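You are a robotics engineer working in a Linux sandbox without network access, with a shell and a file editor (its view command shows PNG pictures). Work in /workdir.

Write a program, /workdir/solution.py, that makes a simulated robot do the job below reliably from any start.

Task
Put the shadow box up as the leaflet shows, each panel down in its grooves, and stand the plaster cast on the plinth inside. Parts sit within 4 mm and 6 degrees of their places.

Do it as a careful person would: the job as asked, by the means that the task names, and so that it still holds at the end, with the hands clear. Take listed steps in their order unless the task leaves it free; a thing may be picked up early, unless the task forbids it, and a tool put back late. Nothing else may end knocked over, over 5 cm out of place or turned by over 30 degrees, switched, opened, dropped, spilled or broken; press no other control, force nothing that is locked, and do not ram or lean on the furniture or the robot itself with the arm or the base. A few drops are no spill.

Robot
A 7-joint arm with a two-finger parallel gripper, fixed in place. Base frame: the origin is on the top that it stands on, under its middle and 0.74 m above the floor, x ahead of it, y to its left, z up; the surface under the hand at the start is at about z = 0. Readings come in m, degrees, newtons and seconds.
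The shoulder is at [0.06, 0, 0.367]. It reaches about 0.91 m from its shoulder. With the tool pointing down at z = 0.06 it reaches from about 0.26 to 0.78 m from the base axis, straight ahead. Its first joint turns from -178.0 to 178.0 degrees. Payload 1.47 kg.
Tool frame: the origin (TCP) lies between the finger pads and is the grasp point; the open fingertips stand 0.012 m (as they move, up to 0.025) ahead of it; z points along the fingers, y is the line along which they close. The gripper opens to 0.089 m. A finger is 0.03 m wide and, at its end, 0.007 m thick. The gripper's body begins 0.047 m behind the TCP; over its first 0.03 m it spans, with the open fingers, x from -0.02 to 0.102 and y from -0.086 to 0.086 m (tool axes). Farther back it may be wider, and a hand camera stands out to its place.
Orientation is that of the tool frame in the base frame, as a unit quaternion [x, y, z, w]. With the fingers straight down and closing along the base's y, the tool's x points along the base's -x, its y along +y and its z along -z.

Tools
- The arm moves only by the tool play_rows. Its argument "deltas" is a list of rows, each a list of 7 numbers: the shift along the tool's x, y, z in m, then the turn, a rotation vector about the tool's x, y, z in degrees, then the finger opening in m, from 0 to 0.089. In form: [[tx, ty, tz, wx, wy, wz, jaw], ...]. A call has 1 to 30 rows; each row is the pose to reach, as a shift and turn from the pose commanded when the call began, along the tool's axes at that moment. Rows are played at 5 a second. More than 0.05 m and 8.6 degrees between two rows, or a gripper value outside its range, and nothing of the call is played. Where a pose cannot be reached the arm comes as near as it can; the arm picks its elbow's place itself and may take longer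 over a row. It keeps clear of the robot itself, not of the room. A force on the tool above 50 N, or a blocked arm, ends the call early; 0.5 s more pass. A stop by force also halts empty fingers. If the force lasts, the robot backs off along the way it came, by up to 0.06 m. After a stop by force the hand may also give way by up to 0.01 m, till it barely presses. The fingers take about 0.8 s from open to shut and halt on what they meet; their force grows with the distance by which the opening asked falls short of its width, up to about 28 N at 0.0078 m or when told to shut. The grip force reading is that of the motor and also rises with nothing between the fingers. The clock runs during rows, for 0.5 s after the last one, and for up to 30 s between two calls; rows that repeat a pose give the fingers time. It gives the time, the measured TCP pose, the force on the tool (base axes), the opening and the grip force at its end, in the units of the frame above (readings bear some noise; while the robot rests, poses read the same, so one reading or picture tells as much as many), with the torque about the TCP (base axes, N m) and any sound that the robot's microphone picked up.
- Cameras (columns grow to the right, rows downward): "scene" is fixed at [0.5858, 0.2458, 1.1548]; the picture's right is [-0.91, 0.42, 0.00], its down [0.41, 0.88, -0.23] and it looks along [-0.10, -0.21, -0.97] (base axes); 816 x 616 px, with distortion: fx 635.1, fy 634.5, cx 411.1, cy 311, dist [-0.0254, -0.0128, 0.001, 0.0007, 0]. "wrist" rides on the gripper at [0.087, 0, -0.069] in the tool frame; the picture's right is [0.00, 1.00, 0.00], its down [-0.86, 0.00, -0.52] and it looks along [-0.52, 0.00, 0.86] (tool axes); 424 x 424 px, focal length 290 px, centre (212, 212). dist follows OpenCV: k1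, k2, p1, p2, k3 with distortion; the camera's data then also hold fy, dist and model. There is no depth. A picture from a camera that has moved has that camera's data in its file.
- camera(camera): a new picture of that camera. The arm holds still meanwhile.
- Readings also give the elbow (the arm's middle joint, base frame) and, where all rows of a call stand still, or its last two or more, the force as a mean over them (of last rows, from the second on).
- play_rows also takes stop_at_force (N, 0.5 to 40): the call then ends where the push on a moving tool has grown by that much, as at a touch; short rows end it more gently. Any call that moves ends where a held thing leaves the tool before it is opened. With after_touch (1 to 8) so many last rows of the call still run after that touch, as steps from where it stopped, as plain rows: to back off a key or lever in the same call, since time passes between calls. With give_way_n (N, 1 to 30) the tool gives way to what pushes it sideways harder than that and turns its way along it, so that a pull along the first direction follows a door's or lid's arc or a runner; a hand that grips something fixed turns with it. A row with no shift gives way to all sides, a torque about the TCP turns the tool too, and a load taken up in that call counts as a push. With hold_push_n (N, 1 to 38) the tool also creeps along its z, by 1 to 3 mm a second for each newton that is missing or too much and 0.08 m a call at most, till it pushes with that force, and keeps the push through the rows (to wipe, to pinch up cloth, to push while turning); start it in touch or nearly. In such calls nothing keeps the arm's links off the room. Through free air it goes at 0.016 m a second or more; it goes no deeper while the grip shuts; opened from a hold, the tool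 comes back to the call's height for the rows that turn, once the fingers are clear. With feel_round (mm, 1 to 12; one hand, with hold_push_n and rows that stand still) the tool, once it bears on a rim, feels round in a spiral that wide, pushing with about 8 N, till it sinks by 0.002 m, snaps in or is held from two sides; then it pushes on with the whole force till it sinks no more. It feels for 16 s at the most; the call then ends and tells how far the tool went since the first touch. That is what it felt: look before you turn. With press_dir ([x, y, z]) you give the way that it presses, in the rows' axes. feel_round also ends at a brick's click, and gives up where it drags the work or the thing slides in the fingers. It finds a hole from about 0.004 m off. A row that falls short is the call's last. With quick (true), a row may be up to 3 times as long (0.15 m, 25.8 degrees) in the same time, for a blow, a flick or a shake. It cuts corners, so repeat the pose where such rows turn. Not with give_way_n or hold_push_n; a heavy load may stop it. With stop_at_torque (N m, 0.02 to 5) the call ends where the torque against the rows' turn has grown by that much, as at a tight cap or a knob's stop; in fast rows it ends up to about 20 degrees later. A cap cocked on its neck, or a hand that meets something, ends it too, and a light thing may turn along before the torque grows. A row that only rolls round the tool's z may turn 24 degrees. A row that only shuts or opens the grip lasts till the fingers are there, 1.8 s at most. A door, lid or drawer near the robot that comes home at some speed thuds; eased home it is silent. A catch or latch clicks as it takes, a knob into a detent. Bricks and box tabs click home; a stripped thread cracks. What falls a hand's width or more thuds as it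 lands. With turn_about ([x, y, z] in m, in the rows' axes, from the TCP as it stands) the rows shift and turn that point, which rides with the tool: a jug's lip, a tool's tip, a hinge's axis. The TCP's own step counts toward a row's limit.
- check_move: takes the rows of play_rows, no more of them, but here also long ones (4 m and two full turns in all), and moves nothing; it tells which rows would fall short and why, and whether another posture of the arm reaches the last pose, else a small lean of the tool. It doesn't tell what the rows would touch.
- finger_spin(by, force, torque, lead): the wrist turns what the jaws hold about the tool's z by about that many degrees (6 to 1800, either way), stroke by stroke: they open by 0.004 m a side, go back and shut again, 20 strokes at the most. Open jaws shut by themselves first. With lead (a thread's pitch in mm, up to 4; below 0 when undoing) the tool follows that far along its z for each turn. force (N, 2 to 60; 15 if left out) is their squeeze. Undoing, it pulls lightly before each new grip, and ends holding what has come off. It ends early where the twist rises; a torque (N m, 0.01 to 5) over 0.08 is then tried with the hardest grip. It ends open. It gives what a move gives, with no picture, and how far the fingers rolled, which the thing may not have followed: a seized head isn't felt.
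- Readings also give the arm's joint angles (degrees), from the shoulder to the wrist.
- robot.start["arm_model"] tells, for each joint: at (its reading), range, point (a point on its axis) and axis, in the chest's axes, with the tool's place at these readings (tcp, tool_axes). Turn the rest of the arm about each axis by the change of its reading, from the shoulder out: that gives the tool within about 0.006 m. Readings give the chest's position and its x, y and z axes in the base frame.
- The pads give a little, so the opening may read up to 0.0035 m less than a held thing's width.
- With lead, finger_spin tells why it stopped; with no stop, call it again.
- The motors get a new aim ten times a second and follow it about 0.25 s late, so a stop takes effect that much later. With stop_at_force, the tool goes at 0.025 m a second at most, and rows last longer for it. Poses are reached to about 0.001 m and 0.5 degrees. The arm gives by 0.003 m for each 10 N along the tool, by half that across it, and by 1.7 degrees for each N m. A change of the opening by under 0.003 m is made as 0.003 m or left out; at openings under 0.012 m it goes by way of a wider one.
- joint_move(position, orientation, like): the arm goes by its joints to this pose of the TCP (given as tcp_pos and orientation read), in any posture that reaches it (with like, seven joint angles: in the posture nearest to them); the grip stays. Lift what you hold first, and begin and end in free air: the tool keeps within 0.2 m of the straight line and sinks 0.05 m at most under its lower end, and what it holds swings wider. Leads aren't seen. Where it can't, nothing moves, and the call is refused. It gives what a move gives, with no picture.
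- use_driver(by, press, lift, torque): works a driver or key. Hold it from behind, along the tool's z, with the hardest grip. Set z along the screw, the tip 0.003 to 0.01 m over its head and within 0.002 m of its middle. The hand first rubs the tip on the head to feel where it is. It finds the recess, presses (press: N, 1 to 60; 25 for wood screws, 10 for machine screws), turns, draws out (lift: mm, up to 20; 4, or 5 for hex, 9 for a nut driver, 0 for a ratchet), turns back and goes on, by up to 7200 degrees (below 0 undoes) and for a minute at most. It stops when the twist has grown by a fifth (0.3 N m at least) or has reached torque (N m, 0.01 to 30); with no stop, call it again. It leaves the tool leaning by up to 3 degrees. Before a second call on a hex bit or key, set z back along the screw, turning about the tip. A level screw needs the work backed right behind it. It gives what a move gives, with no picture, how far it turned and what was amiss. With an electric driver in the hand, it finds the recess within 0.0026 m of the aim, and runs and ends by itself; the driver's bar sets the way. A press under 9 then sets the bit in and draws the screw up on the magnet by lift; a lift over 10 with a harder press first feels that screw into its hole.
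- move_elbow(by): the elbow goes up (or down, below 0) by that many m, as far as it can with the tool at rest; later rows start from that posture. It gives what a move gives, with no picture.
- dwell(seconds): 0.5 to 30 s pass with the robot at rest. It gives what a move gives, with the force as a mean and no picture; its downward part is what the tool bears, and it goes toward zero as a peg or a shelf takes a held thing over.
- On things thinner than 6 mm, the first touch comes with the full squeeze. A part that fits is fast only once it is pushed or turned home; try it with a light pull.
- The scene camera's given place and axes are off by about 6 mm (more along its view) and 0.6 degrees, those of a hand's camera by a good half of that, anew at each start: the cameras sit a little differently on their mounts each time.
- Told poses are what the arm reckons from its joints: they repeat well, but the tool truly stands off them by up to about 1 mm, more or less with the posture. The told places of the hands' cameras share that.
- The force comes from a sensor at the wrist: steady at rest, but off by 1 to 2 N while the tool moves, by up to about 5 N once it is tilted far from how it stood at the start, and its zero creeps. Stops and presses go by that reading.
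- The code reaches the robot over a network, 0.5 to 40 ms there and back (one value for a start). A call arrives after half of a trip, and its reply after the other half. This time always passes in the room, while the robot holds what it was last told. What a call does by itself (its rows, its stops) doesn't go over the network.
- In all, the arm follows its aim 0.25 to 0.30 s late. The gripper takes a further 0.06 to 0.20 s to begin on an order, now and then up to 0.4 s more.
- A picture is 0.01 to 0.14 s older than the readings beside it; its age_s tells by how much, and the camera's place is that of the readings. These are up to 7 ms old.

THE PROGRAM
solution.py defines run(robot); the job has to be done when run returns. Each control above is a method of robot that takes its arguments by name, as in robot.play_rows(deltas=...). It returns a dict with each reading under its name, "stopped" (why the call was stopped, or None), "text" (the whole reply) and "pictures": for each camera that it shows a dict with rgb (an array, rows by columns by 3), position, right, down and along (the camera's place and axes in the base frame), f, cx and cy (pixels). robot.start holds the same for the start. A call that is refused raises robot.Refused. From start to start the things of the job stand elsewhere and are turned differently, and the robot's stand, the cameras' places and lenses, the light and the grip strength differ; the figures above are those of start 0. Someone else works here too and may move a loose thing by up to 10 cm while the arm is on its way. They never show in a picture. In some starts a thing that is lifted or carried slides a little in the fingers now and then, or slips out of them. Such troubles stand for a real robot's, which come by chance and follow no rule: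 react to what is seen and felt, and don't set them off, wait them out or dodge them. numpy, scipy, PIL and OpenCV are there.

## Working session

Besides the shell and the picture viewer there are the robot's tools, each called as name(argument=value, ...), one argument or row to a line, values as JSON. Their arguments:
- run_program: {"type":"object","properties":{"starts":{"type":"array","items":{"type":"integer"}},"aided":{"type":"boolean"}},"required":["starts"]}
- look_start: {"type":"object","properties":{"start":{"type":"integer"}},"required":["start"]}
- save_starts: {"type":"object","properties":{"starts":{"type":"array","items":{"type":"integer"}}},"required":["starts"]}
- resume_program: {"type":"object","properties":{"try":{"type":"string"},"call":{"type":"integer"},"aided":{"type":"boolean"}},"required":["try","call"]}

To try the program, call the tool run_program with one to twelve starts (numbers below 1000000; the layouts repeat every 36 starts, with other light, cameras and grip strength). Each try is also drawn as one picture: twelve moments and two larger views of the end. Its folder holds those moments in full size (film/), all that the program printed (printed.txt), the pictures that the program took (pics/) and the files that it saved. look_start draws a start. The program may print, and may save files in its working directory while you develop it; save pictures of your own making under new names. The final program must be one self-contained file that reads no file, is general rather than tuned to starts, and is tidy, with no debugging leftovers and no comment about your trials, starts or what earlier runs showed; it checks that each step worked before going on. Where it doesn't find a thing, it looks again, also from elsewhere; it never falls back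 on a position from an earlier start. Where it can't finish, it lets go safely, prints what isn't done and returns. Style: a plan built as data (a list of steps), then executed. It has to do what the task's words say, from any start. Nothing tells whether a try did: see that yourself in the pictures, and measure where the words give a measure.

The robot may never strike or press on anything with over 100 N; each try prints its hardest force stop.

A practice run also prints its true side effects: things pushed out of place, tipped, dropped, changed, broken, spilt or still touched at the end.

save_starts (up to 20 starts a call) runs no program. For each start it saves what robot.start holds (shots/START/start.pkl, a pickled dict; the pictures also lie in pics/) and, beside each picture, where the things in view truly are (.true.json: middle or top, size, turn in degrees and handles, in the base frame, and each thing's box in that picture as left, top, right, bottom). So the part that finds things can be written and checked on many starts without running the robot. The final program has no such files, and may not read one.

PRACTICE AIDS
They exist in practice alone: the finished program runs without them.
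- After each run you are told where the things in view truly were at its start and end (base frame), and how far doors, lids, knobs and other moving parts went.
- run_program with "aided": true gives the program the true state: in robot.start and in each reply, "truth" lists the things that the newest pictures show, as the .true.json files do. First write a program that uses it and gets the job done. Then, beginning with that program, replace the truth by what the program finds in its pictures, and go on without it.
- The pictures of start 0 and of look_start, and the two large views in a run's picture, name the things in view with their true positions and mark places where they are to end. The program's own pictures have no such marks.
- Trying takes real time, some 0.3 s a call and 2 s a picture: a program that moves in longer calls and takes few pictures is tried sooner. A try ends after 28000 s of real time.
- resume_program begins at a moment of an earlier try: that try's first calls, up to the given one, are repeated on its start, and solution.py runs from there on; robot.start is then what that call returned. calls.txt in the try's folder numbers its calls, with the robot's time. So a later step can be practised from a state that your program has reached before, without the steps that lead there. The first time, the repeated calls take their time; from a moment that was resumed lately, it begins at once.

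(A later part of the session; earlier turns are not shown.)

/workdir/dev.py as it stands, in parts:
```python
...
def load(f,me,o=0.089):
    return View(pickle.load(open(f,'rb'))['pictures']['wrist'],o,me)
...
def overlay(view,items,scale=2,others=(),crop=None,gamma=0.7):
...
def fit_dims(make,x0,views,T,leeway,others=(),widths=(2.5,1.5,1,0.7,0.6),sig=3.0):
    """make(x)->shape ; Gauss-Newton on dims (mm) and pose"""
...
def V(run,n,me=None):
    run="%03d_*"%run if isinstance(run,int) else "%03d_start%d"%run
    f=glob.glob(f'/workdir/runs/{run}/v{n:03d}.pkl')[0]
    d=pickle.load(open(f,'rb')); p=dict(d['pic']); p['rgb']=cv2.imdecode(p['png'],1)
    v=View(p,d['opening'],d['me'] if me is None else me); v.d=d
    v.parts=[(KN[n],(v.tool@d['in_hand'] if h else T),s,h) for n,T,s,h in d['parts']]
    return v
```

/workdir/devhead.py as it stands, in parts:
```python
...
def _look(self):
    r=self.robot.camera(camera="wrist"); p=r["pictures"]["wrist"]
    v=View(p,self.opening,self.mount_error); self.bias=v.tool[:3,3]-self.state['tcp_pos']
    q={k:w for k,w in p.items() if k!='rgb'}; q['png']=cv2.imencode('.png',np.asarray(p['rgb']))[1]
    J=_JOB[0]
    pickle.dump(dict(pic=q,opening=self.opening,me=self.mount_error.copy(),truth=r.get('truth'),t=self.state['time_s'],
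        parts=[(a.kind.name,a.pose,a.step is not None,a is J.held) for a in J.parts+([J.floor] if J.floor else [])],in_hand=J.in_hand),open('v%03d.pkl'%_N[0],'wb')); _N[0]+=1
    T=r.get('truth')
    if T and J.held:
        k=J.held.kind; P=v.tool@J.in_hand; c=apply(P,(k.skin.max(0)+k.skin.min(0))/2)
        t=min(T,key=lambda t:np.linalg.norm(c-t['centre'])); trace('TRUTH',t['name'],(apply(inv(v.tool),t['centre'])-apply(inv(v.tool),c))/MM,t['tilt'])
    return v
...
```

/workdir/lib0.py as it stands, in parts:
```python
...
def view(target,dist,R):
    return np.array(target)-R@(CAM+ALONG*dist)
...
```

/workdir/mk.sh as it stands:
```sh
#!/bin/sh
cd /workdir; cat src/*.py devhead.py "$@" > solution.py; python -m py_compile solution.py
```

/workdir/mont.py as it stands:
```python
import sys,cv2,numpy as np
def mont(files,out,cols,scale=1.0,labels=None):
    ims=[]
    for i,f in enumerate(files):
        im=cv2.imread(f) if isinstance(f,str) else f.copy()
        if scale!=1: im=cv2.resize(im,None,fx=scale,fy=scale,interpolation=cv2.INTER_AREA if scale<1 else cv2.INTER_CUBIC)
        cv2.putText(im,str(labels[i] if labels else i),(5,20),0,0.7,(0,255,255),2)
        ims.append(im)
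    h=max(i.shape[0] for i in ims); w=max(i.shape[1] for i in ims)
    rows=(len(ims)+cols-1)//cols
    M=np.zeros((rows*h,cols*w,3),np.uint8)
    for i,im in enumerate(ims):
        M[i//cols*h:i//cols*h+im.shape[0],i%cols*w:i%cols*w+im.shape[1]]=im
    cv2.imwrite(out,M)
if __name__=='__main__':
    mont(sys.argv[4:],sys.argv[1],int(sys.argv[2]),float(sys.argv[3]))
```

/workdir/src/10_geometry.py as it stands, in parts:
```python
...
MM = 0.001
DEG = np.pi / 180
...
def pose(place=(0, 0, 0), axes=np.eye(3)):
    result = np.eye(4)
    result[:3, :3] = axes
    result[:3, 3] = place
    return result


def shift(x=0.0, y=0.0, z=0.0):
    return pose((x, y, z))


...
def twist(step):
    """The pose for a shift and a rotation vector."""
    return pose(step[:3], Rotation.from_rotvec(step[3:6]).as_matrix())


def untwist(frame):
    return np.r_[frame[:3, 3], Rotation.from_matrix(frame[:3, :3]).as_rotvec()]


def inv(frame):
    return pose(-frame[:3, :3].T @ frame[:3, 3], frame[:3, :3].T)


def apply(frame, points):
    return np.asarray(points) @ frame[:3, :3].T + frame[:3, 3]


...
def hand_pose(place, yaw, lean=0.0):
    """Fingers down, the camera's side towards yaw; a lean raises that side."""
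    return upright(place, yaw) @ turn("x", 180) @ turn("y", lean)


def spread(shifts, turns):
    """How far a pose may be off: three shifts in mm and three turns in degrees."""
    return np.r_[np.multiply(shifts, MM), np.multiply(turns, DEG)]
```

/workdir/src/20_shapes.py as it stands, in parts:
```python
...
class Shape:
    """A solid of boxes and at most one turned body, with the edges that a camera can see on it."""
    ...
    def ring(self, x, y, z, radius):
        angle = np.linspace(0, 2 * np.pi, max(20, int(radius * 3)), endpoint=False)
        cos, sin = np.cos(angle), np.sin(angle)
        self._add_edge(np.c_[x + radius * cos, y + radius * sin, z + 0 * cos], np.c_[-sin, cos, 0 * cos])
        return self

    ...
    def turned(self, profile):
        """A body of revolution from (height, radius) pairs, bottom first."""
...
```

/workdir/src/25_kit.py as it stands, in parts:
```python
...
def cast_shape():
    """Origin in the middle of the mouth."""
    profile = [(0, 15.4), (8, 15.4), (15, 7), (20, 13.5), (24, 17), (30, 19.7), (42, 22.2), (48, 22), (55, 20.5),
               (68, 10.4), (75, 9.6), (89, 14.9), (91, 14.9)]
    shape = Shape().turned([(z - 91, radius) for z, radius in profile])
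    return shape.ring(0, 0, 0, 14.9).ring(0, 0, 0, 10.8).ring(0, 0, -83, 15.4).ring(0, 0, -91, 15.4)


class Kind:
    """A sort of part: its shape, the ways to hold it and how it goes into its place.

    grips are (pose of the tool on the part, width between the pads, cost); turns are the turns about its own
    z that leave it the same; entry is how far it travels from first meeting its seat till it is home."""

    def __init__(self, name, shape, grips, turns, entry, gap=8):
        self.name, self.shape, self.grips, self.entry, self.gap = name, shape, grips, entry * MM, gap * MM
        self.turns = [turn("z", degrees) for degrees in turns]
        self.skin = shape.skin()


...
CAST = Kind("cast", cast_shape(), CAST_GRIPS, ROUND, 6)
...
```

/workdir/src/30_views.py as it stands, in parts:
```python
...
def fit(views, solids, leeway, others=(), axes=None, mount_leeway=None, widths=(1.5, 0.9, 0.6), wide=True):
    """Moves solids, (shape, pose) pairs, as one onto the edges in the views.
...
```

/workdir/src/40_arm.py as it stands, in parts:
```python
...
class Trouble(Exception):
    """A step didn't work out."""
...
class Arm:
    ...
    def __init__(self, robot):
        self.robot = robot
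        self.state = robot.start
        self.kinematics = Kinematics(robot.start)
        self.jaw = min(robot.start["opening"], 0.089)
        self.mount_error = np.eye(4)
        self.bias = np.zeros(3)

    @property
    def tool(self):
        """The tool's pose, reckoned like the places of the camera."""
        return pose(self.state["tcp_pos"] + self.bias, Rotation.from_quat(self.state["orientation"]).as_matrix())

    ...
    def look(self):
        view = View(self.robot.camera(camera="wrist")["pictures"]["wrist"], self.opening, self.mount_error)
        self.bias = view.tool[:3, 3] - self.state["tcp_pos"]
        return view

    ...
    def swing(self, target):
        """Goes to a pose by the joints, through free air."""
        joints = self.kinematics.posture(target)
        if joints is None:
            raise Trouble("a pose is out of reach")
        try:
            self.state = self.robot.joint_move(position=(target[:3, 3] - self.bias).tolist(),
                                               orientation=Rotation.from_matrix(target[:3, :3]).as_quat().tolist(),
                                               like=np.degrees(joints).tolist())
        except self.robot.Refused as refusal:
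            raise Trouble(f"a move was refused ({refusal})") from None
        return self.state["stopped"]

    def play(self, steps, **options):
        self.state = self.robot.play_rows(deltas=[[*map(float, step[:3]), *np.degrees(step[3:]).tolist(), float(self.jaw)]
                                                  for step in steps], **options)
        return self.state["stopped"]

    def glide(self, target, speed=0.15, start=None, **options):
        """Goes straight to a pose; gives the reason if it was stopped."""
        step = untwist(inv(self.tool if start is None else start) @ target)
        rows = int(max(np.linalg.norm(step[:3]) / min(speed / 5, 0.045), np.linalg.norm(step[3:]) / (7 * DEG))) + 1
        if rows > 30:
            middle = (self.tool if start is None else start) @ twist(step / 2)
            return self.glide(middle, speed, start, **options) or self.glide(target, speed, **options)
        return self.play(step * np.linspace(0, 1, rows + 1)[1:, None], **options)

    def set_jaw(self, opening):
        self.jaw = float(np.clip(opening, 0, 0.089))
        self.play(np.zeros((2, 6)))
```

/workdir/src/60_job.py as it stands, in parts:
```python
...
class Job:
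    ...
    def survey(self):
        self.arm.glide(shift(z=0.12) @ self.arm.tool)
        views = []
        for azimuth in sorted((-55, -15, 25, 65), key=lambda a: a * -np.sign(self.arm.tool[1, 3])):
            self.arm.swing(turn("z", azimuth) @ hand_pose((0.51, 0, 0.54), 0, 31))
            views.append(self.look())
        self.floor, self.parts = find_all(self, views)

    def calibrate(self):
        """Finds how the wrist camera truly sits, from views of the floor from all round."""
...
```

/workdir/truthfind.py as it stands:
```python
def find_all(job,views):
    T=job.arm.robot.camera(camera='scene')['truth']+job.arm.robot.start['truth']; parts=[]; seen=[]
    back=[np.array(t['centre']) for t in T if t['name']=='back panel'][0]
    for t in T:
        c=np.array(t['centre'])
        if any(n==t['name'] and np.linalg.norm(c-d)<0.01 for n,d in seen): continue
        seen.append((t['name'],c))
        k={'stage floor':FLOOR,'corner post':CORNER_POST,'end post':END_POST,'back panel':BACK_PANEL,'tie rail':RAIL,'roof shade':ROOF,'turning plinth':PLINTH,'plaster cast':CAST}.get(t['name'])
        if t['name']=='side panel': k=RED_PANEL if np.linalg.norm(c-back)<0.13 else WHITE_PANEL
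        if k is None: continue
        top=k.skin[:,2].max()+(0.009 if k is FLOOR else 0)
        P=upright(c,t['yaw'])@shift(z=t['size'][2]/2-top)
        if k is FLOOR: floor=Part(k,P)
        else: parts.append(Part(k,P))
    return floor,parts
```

View /workdir/tmp/a.png

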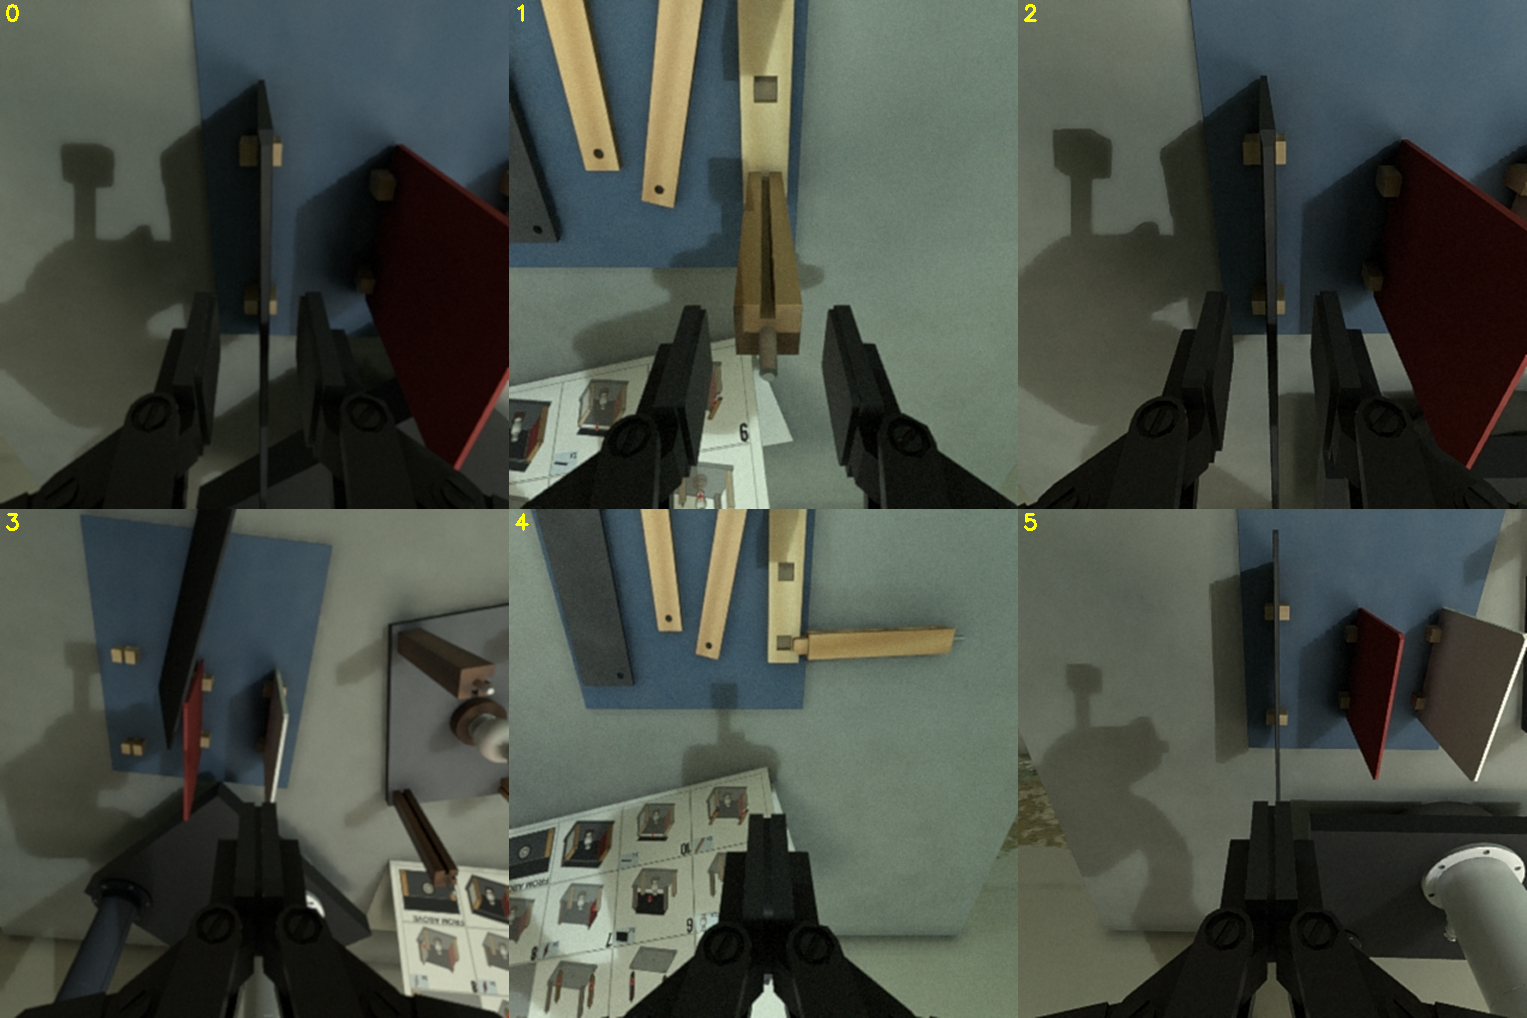

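```bash
cd /workdir && python - <<'EOF'
from dev import *
E=[]
for s in (0,6,9):
    L=pickle.load(open(f'runs/012_start{s}/log.pkl','rb'))
    cmd=None; prev=None
    for i,(n,k,x) in enumerate(L):
        M=pose(x['tcp_pos'],Rotation.from_quat(x['orientation']).as_matrix())
        if n=='joint_move': cmd=pose(k['position'],Rotation.from_quat(k['orientation']).as_matrix())
        elif n=='play_rows' and cmd is not None:
            d=np.array(k['deltas'][-1]); cmd=cmd@twist(np.r_[d[:3],d[3:6]*DEG])
        if cmd is None: continue
        e=np.r_[M[:3,3]-cmd[:3,3],untwist(M@inv(cmd))[3:]]/U
        if s==9 and 30<i<62: print(n[:5],len(k.get('deltas',[])),np.round(np.array(k['deltas'][-1][:3])*1000,1) if 'deltas' in k else '',e,(x['stopped'] or '')[:130])
        if x['stopped']: cmd=M; prev=None
        else:
            if prev is not None and n=='play_rows' and np.abs(d[:3]).max()>0.002: E.append((prev,e))
            prev=e
E=np.array(E); print(len(E)); print('sd',E[:,1].std(0),'mean',E[:,1].mean(0)); print('corr',[round(np.corrcoef(E[:,0,j],E[:,1,j])[0,1],2) for j in range(6)])
EOF
```

```text
joint 0  [ 0.25  0.22 -0.4   0.06  0.24 -0.17] 
play_ 5 [  0.4   0.6 191.8] [ 0.3   0.13  0.66 -0.04 -0.02  0.14] 
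play_ 2 [-2.3 -1.  11.5] [-0.21  0.67 -0.11 -0.31  0.08 -0.2 ] 
play_ 7 [ 0.6 -0.  13.2] [-0.   -0.18  0.33 -0.18 -0.02 -0.2 ] 
play_ 2 [-0.1 -0.   9.4] [ 0.4  -0.41  4.37 -0.31  0.08 -0.2 ] stopped in row 2: the force on the tool changed by as much as was asked; the commanded pose now lies on the row's line, as far alo
play_ 2 [0. 0. 0.] [ 0.   0.  -0.1  0.   0.   0. ] 
play_ 4 [  0.9   0.4 -70. ] [-0.9   0.2  -0.4   0.13 -0.1  -0.11] 
play_ 2 [  0.7   0.2 -43. ] [-0.97  0.3  -0.23  0.13 -0.1  -0.11] 
joint 0  [-0.24 -0.46 -0.63  0.23  0.1  -0.16] 
play_ 1 [-0.2  0.4 12.9] [-0.4  -0.08  0.33 -0.12 -0.11 -0.2 ] 
play_ 2 [ 0.8 -0.2 62.6] [ 0.38  0.36  0.28 -0.03 -0.15 -0.01] 
play_ 1 [ 0.7 -0.4 38.2] [-0.   -0.25 -0.01  0.12  0.01 -0.12] 
play_ 2 [0. 0. 0.] [-0.   -0.15 -0.31  0.12  0.01 -0.12] 
play_ 4 [  0.2  -0.  -30. ] [-0.3   0.09  0.29  0.12  0.01 -0.12] 
play_ 5 [   1.5   -0.1 -191.7] [-0.06 -0.09 -1.16  0.12  0.01 -0.23] 
joint 0  [ 0.03 -0.54  0.18  0.02 -0.14 -0.25] 
play_ 5 [ -1.1   0.3 192.4] [-0.28  0.18  0.38  0.01 -0.11  0.08] 
play_ 2 [ 0.8 -0.  11.2] [-0.12  0.08 -0.47 -0.09  0.17  0.28] 
play_ 7 [-0.3 -0.8 13.2] [-0.09 -0.51  0.19 -0.16  0.08  0.28] 
play_ 2 [-0.1 -0.   9.7] [ 0.7  -0.84  3.55 -0.09  0.17  0.28] stopped in row 2: the force on the tool changed by as much as was asked; the commanded pose now lies on the row's line, as far alo
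play_ 2 [0. 0. 0.] [0. 0. 0. 0. 0. 0.] 
play_ 4 [  0.8   0.4 -70. ] [-0.7   0.7  -0.   -0.07 -0.09 -0.07] 
play_ 2 [  0.6   0.2 -44.4] [-1.27  0.75 -0.27 -0.07 -0.1  -0.57] 
joint 0  [1.47 0.95 0.03 0.01 0.16 0.22] 
play_ 1 [ 1.1  1.3 13.5] [-0.29  0.01  0.36  0.01  0.32 -0.05] 
play_ 2 [-0.6 -0.3 59.9] [ 0.54  0.11  0.2   0.04  0.23 -0.08] 
play_ 2 [-0.2  0.7 40.2] [ 0.5   0.09 -0.18  0.13  0.18 -0.01] 
play_ 2 [0. 0. 0.] [ 0.5   0.09 -0.18  0.13  0.18 -0.01] 
play_ 4 [  0.    0.1 -30. ] [ 0.1   0.32  0.92  0.13  0.18 -0.01] 
play_ 5 [   0.     0.5 -191.4] [ 0.49  0.28  0.12  0.13  0.18 -0.01] 
joint 0  [-0.04  1.12  0.32  0.14 -0.2  -0.17] 
159
sd [0.49 0.42 0.64 0.14 0.15 0.15] mean [-0.03  0.03  0.18  0.01  0.   -0.02]
corr [np.float64(0.33), np.float64(0.28), np.float64(0.02), np.float64(0.44), np.float64(0.47), np.float64(0.47)]
```

```bash
cd /workdir && python - <<'EOF'
from dev import *
ims=[overlay(V((12,s),n),[],0.9,gamma=0.8) for s in (0,6,9) for n in range(4)]
mont(ims,'tmp/a.png',4)
# cast dims from held views
vs=[];Ts=[]
Z=[0,8,15,20,24,30,42,48,55,68,75,89,91]; R0=[15.4,15.4,7,13.5,17,19.7,22.2,22,20.5,10.4,9.6,14.9,14.9]
def make(x):
    s=Shape().turned([(z-91,r) for z,r in zip(Z,x)])
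    return s.ring(0,0,-91,x[0]).ring(0,0,8-91,x[1])
for run,n,dz in (((12,0),34,0.3),((12,9),30,0.5)):
    v=V(run,n); T=[p for p in v.parts if p[0] is CAST][0][1]@shift(z=-dz*MM)
    r=fit([v],[(make(R0),T)],spread((1,0.7,0.05),(0.5,0.5,0.01)),axes=v.tool,widths=(4,3,2),wide=False)
    x,T2,sd=fit_dims(make,R0,[v],r.pose,spread((0.3,0.3,0.01),(0.2,0.2,0.01)),sig=0.5,widths=(3,2,1.5,1))
    print(untwist(inv(v.tool)@T2@inv(T)@v.tool)/U); print(np.c_[Z,x,sd].T)
EOF
```

```text
[-0.12 -0.39 -0.05 -0.12 -0.45 -0.  ]
[[ 0.    8.   15.   20.   24.   30.   42.   48.   55.   68.   75.   89.   91.  ]
 [15.16 15.51  7.   13.5  17.   19.61 22.28 19.43 21.74 12.1   9.45 15.2  14.9 ]
 [ 0.13  0.14  0.5   0.5   0.5   0.13  0.21  0.17  0.08  0.11  0.1   0.11  0.5 ]]
[ 0.69  0.48 -0.18  0.91 -0.97 -0.  ]
[[ 0.    8.   15.   20.   24.   30.   42.   48.   55.   68.   75.   89.   91.  ]
 [15.08 15.5   7.   13.5  17.   19.68 22.21 22.15 21.55 12.63  9.15 14.87 14.9 ]
 [ 0.14  0.14  0.5   0.5   0.5   0.11  0.17  0.17  0.07  0.11  0.1   0.11  0.5 ]]
```

View /workdir/tmp/a.png

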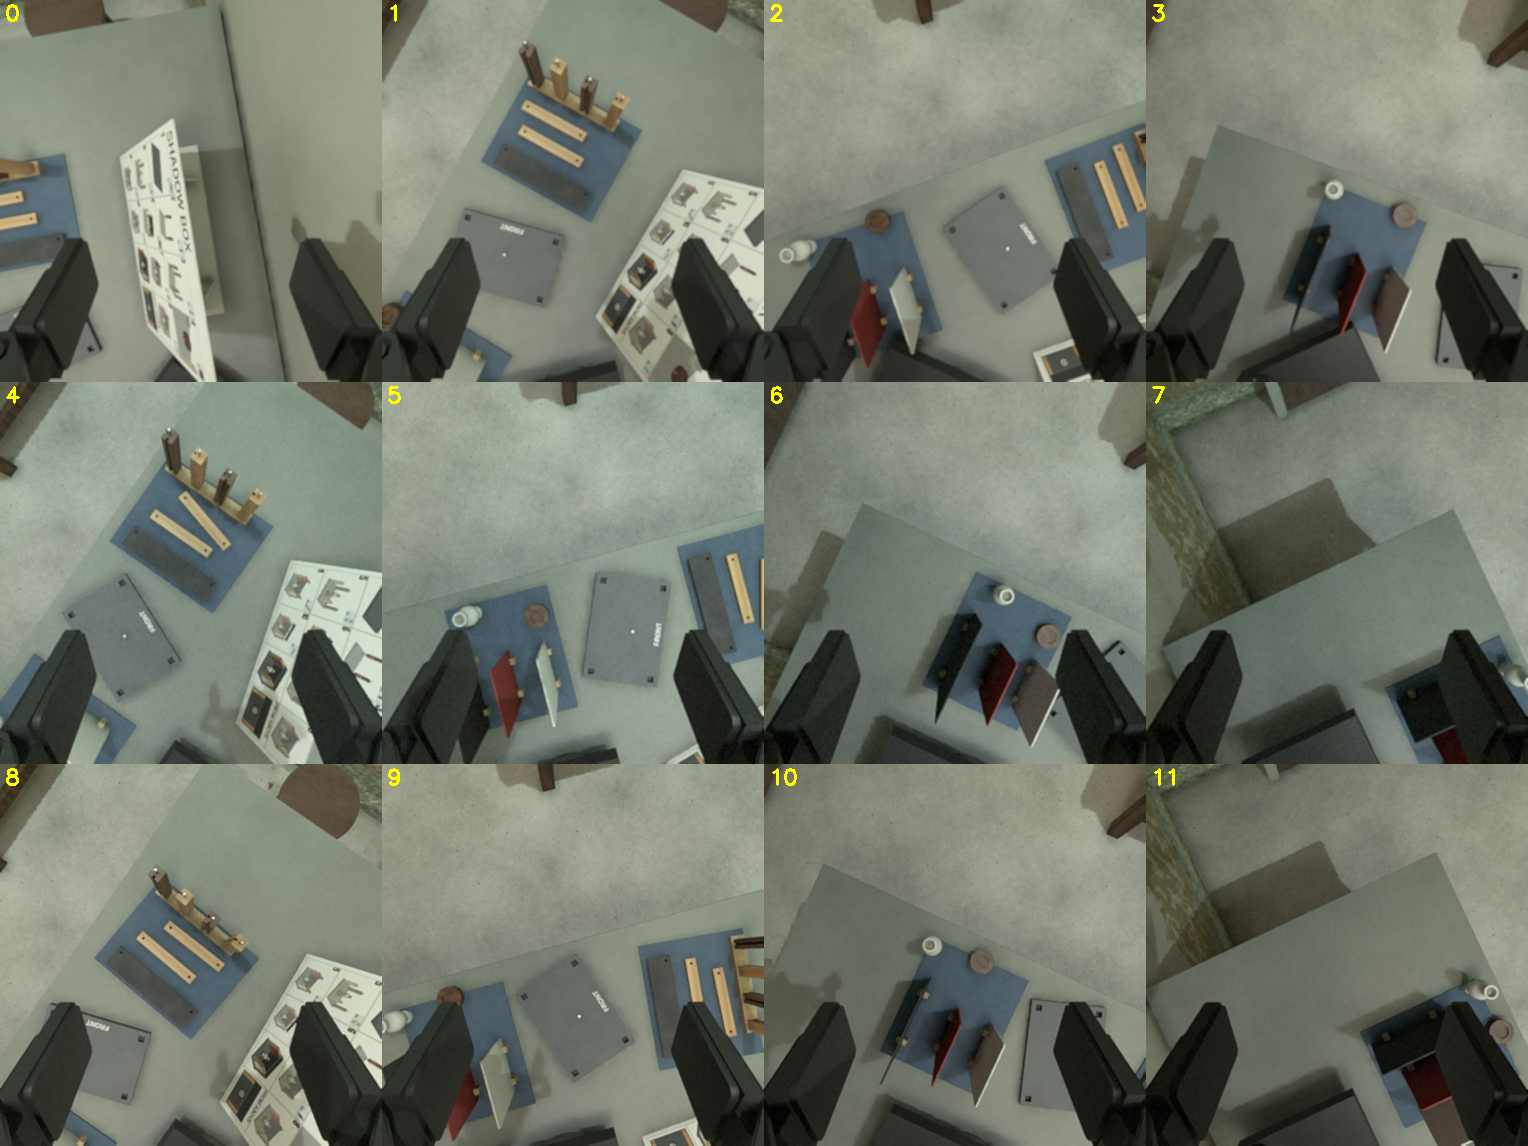

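```bash
cd /workdir && python - <<'EOF'
s=open('src/25_kit.py').read()
old=s[s.index("    profile = [(0, 15.4)"):s.index("class Kind:")]
new='''    profile = [(0, 15.3), (8, 15.3), (15, 7), (20, 13.5), (24, 17), (30, 19.7), (42, 22.2), (48, 22.2), (55, 21.4),
               (68, 12), (75, 9.4), (89, 14.9), (91, 14.9)]
    shape = Shape().turned([(z - 91, radius) for z, radius in profile])
    return shape.ring(0, 0, 0, 14.9).ring(0, 0, 0, 10.8).ring(0, 0, -83, 15.3).ring(0, 0, -91, 15.3)


'''
s=s.replace(old,new)
open('src/25_kit.py','w').write(s)

s=open('src/40_arm.py').read()
s=s.replace('''        self.bias = np.zeros(3)

''','''        self.bias = np.zeros(3)
        self.aim = self.tool

''',1)
s=s.replace('''        self.bias = view.tool[:3, 3] - self.state["tcp_pos"]
''','''        change = view.tool[:3, 3] - self.tool[:3, 3]
        self.bias, self.aim = self.bias + change, pose(change) @ self.aim
''')
s=s.replace('''            raise Trouble(f"a move was refused ({refusal})") from None
''','''            raise Trouble(f"a move was refused ({refusal})") from None
        self.aim = self.tool if self.state["stopped"] else target
''')
old=s[s.index("    def play(self, steps"):s.index("    def set_jaw")]
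new='''    def play(self, steps, **options):
        """Plays rows and keeps track of the pose that is commanded after them."""
        self.state = self.robot.play_rows(deltas=[[*map(float, step[:3]), *np.degrees(step[3:]).tolist(), float(self.jaw)]
                                                  for step in steps], **options)
        stopped, last = self.state["stopped"], steps[-1]
        if not stopped:
            self.aim = twist(untwist(self.aim @ twist(last)))
        elif "on the row's line" in stopped:
            self.aim = self.aim @ twist(last * (apply(inv(self.aim), self.tool[:3, 3]) @ last[:3]) / (last[:3] @ last[:3]))
        else:
            self.aim = self.tool
        return stopped

    def glide(self, target, speed=0.15, **options):
        """Goes straight to a pose; gives the reason if it was stopped."""
        step = untwist(inv(self.aim) @ target)
        rows = int(max(np.linalg.norm(step[:3]) / min(speed / 5, 0.045), np.linalg.norm(step[3:]) / (7 * DEG))) + 1
        if rows > 30:
            return self.glide(self.aim @ twist(step / 2), speed, **options) or self.glide(target, speed, **options)
        return self.play(step * np.linspace(0, 1, rows + 1)[1:, None], **options)

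'''
s=s.replace(old,new)
open('src/40_arm.py','w').write(s)
s=open('devhead.py').read()
s=s.replace("self.bias=v.tool[:3,3]-self.state['tcp_pos']","ch=v.tool[:3,3]-self.tool[:3,3]; self.bias,self.aim=self.bias+ch,pose(ch)@self.aim")
open('devhead.py','w').write(s)
s=open('src/60_job.py').read()
s=s.replace("sorted((-55, -15, 25, 65), key","sorted((-65, -37, -9, 19, 47, 75), key").replace("hand_pose((0.51, 0, 0.54), 0, 31)","hand_pose((0.47, 0, 0.54), 0, 35)")
open('src/60_job.py','w').write(s)
EOF
python - <<'EOF'
import pickle
L=pickle.load(open('/workdir/runs/012_start9/log.pkl','rb'))
print({x['stopped'] for n,k,x in L if x['stopped']})
EOF
cat > exp3.py <<'EOF'
def run(robot):
    job=Job(robot); job.survey(); job.calibrate()
    pickle.dump(job.arm.mount_error,open('me.pkl','wb'))
EOF
./mk.sh truthfind.py exp3.py
```

```text
{"stopped in row 4: the force on the tool changed by as much as was asked; the commanded pose now lies on the row's line, as far along as the tool got", "stopped in row 8: the force on the tool changed by as much as was asked; the commanded pose now lies on the row's line, as far along as the tool got", 'the held thing left the tool; the commanded pose is now the measured one', "stopped in row 2: the force on the tool changed by as much as was asked; the commanded pose now lies on the row's line, as far along as the tool got", "stopped in row 1: the force on the tool changed by as much as was asked; the commanded pose now lies on the row's line, as far along as the tool got"}
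```

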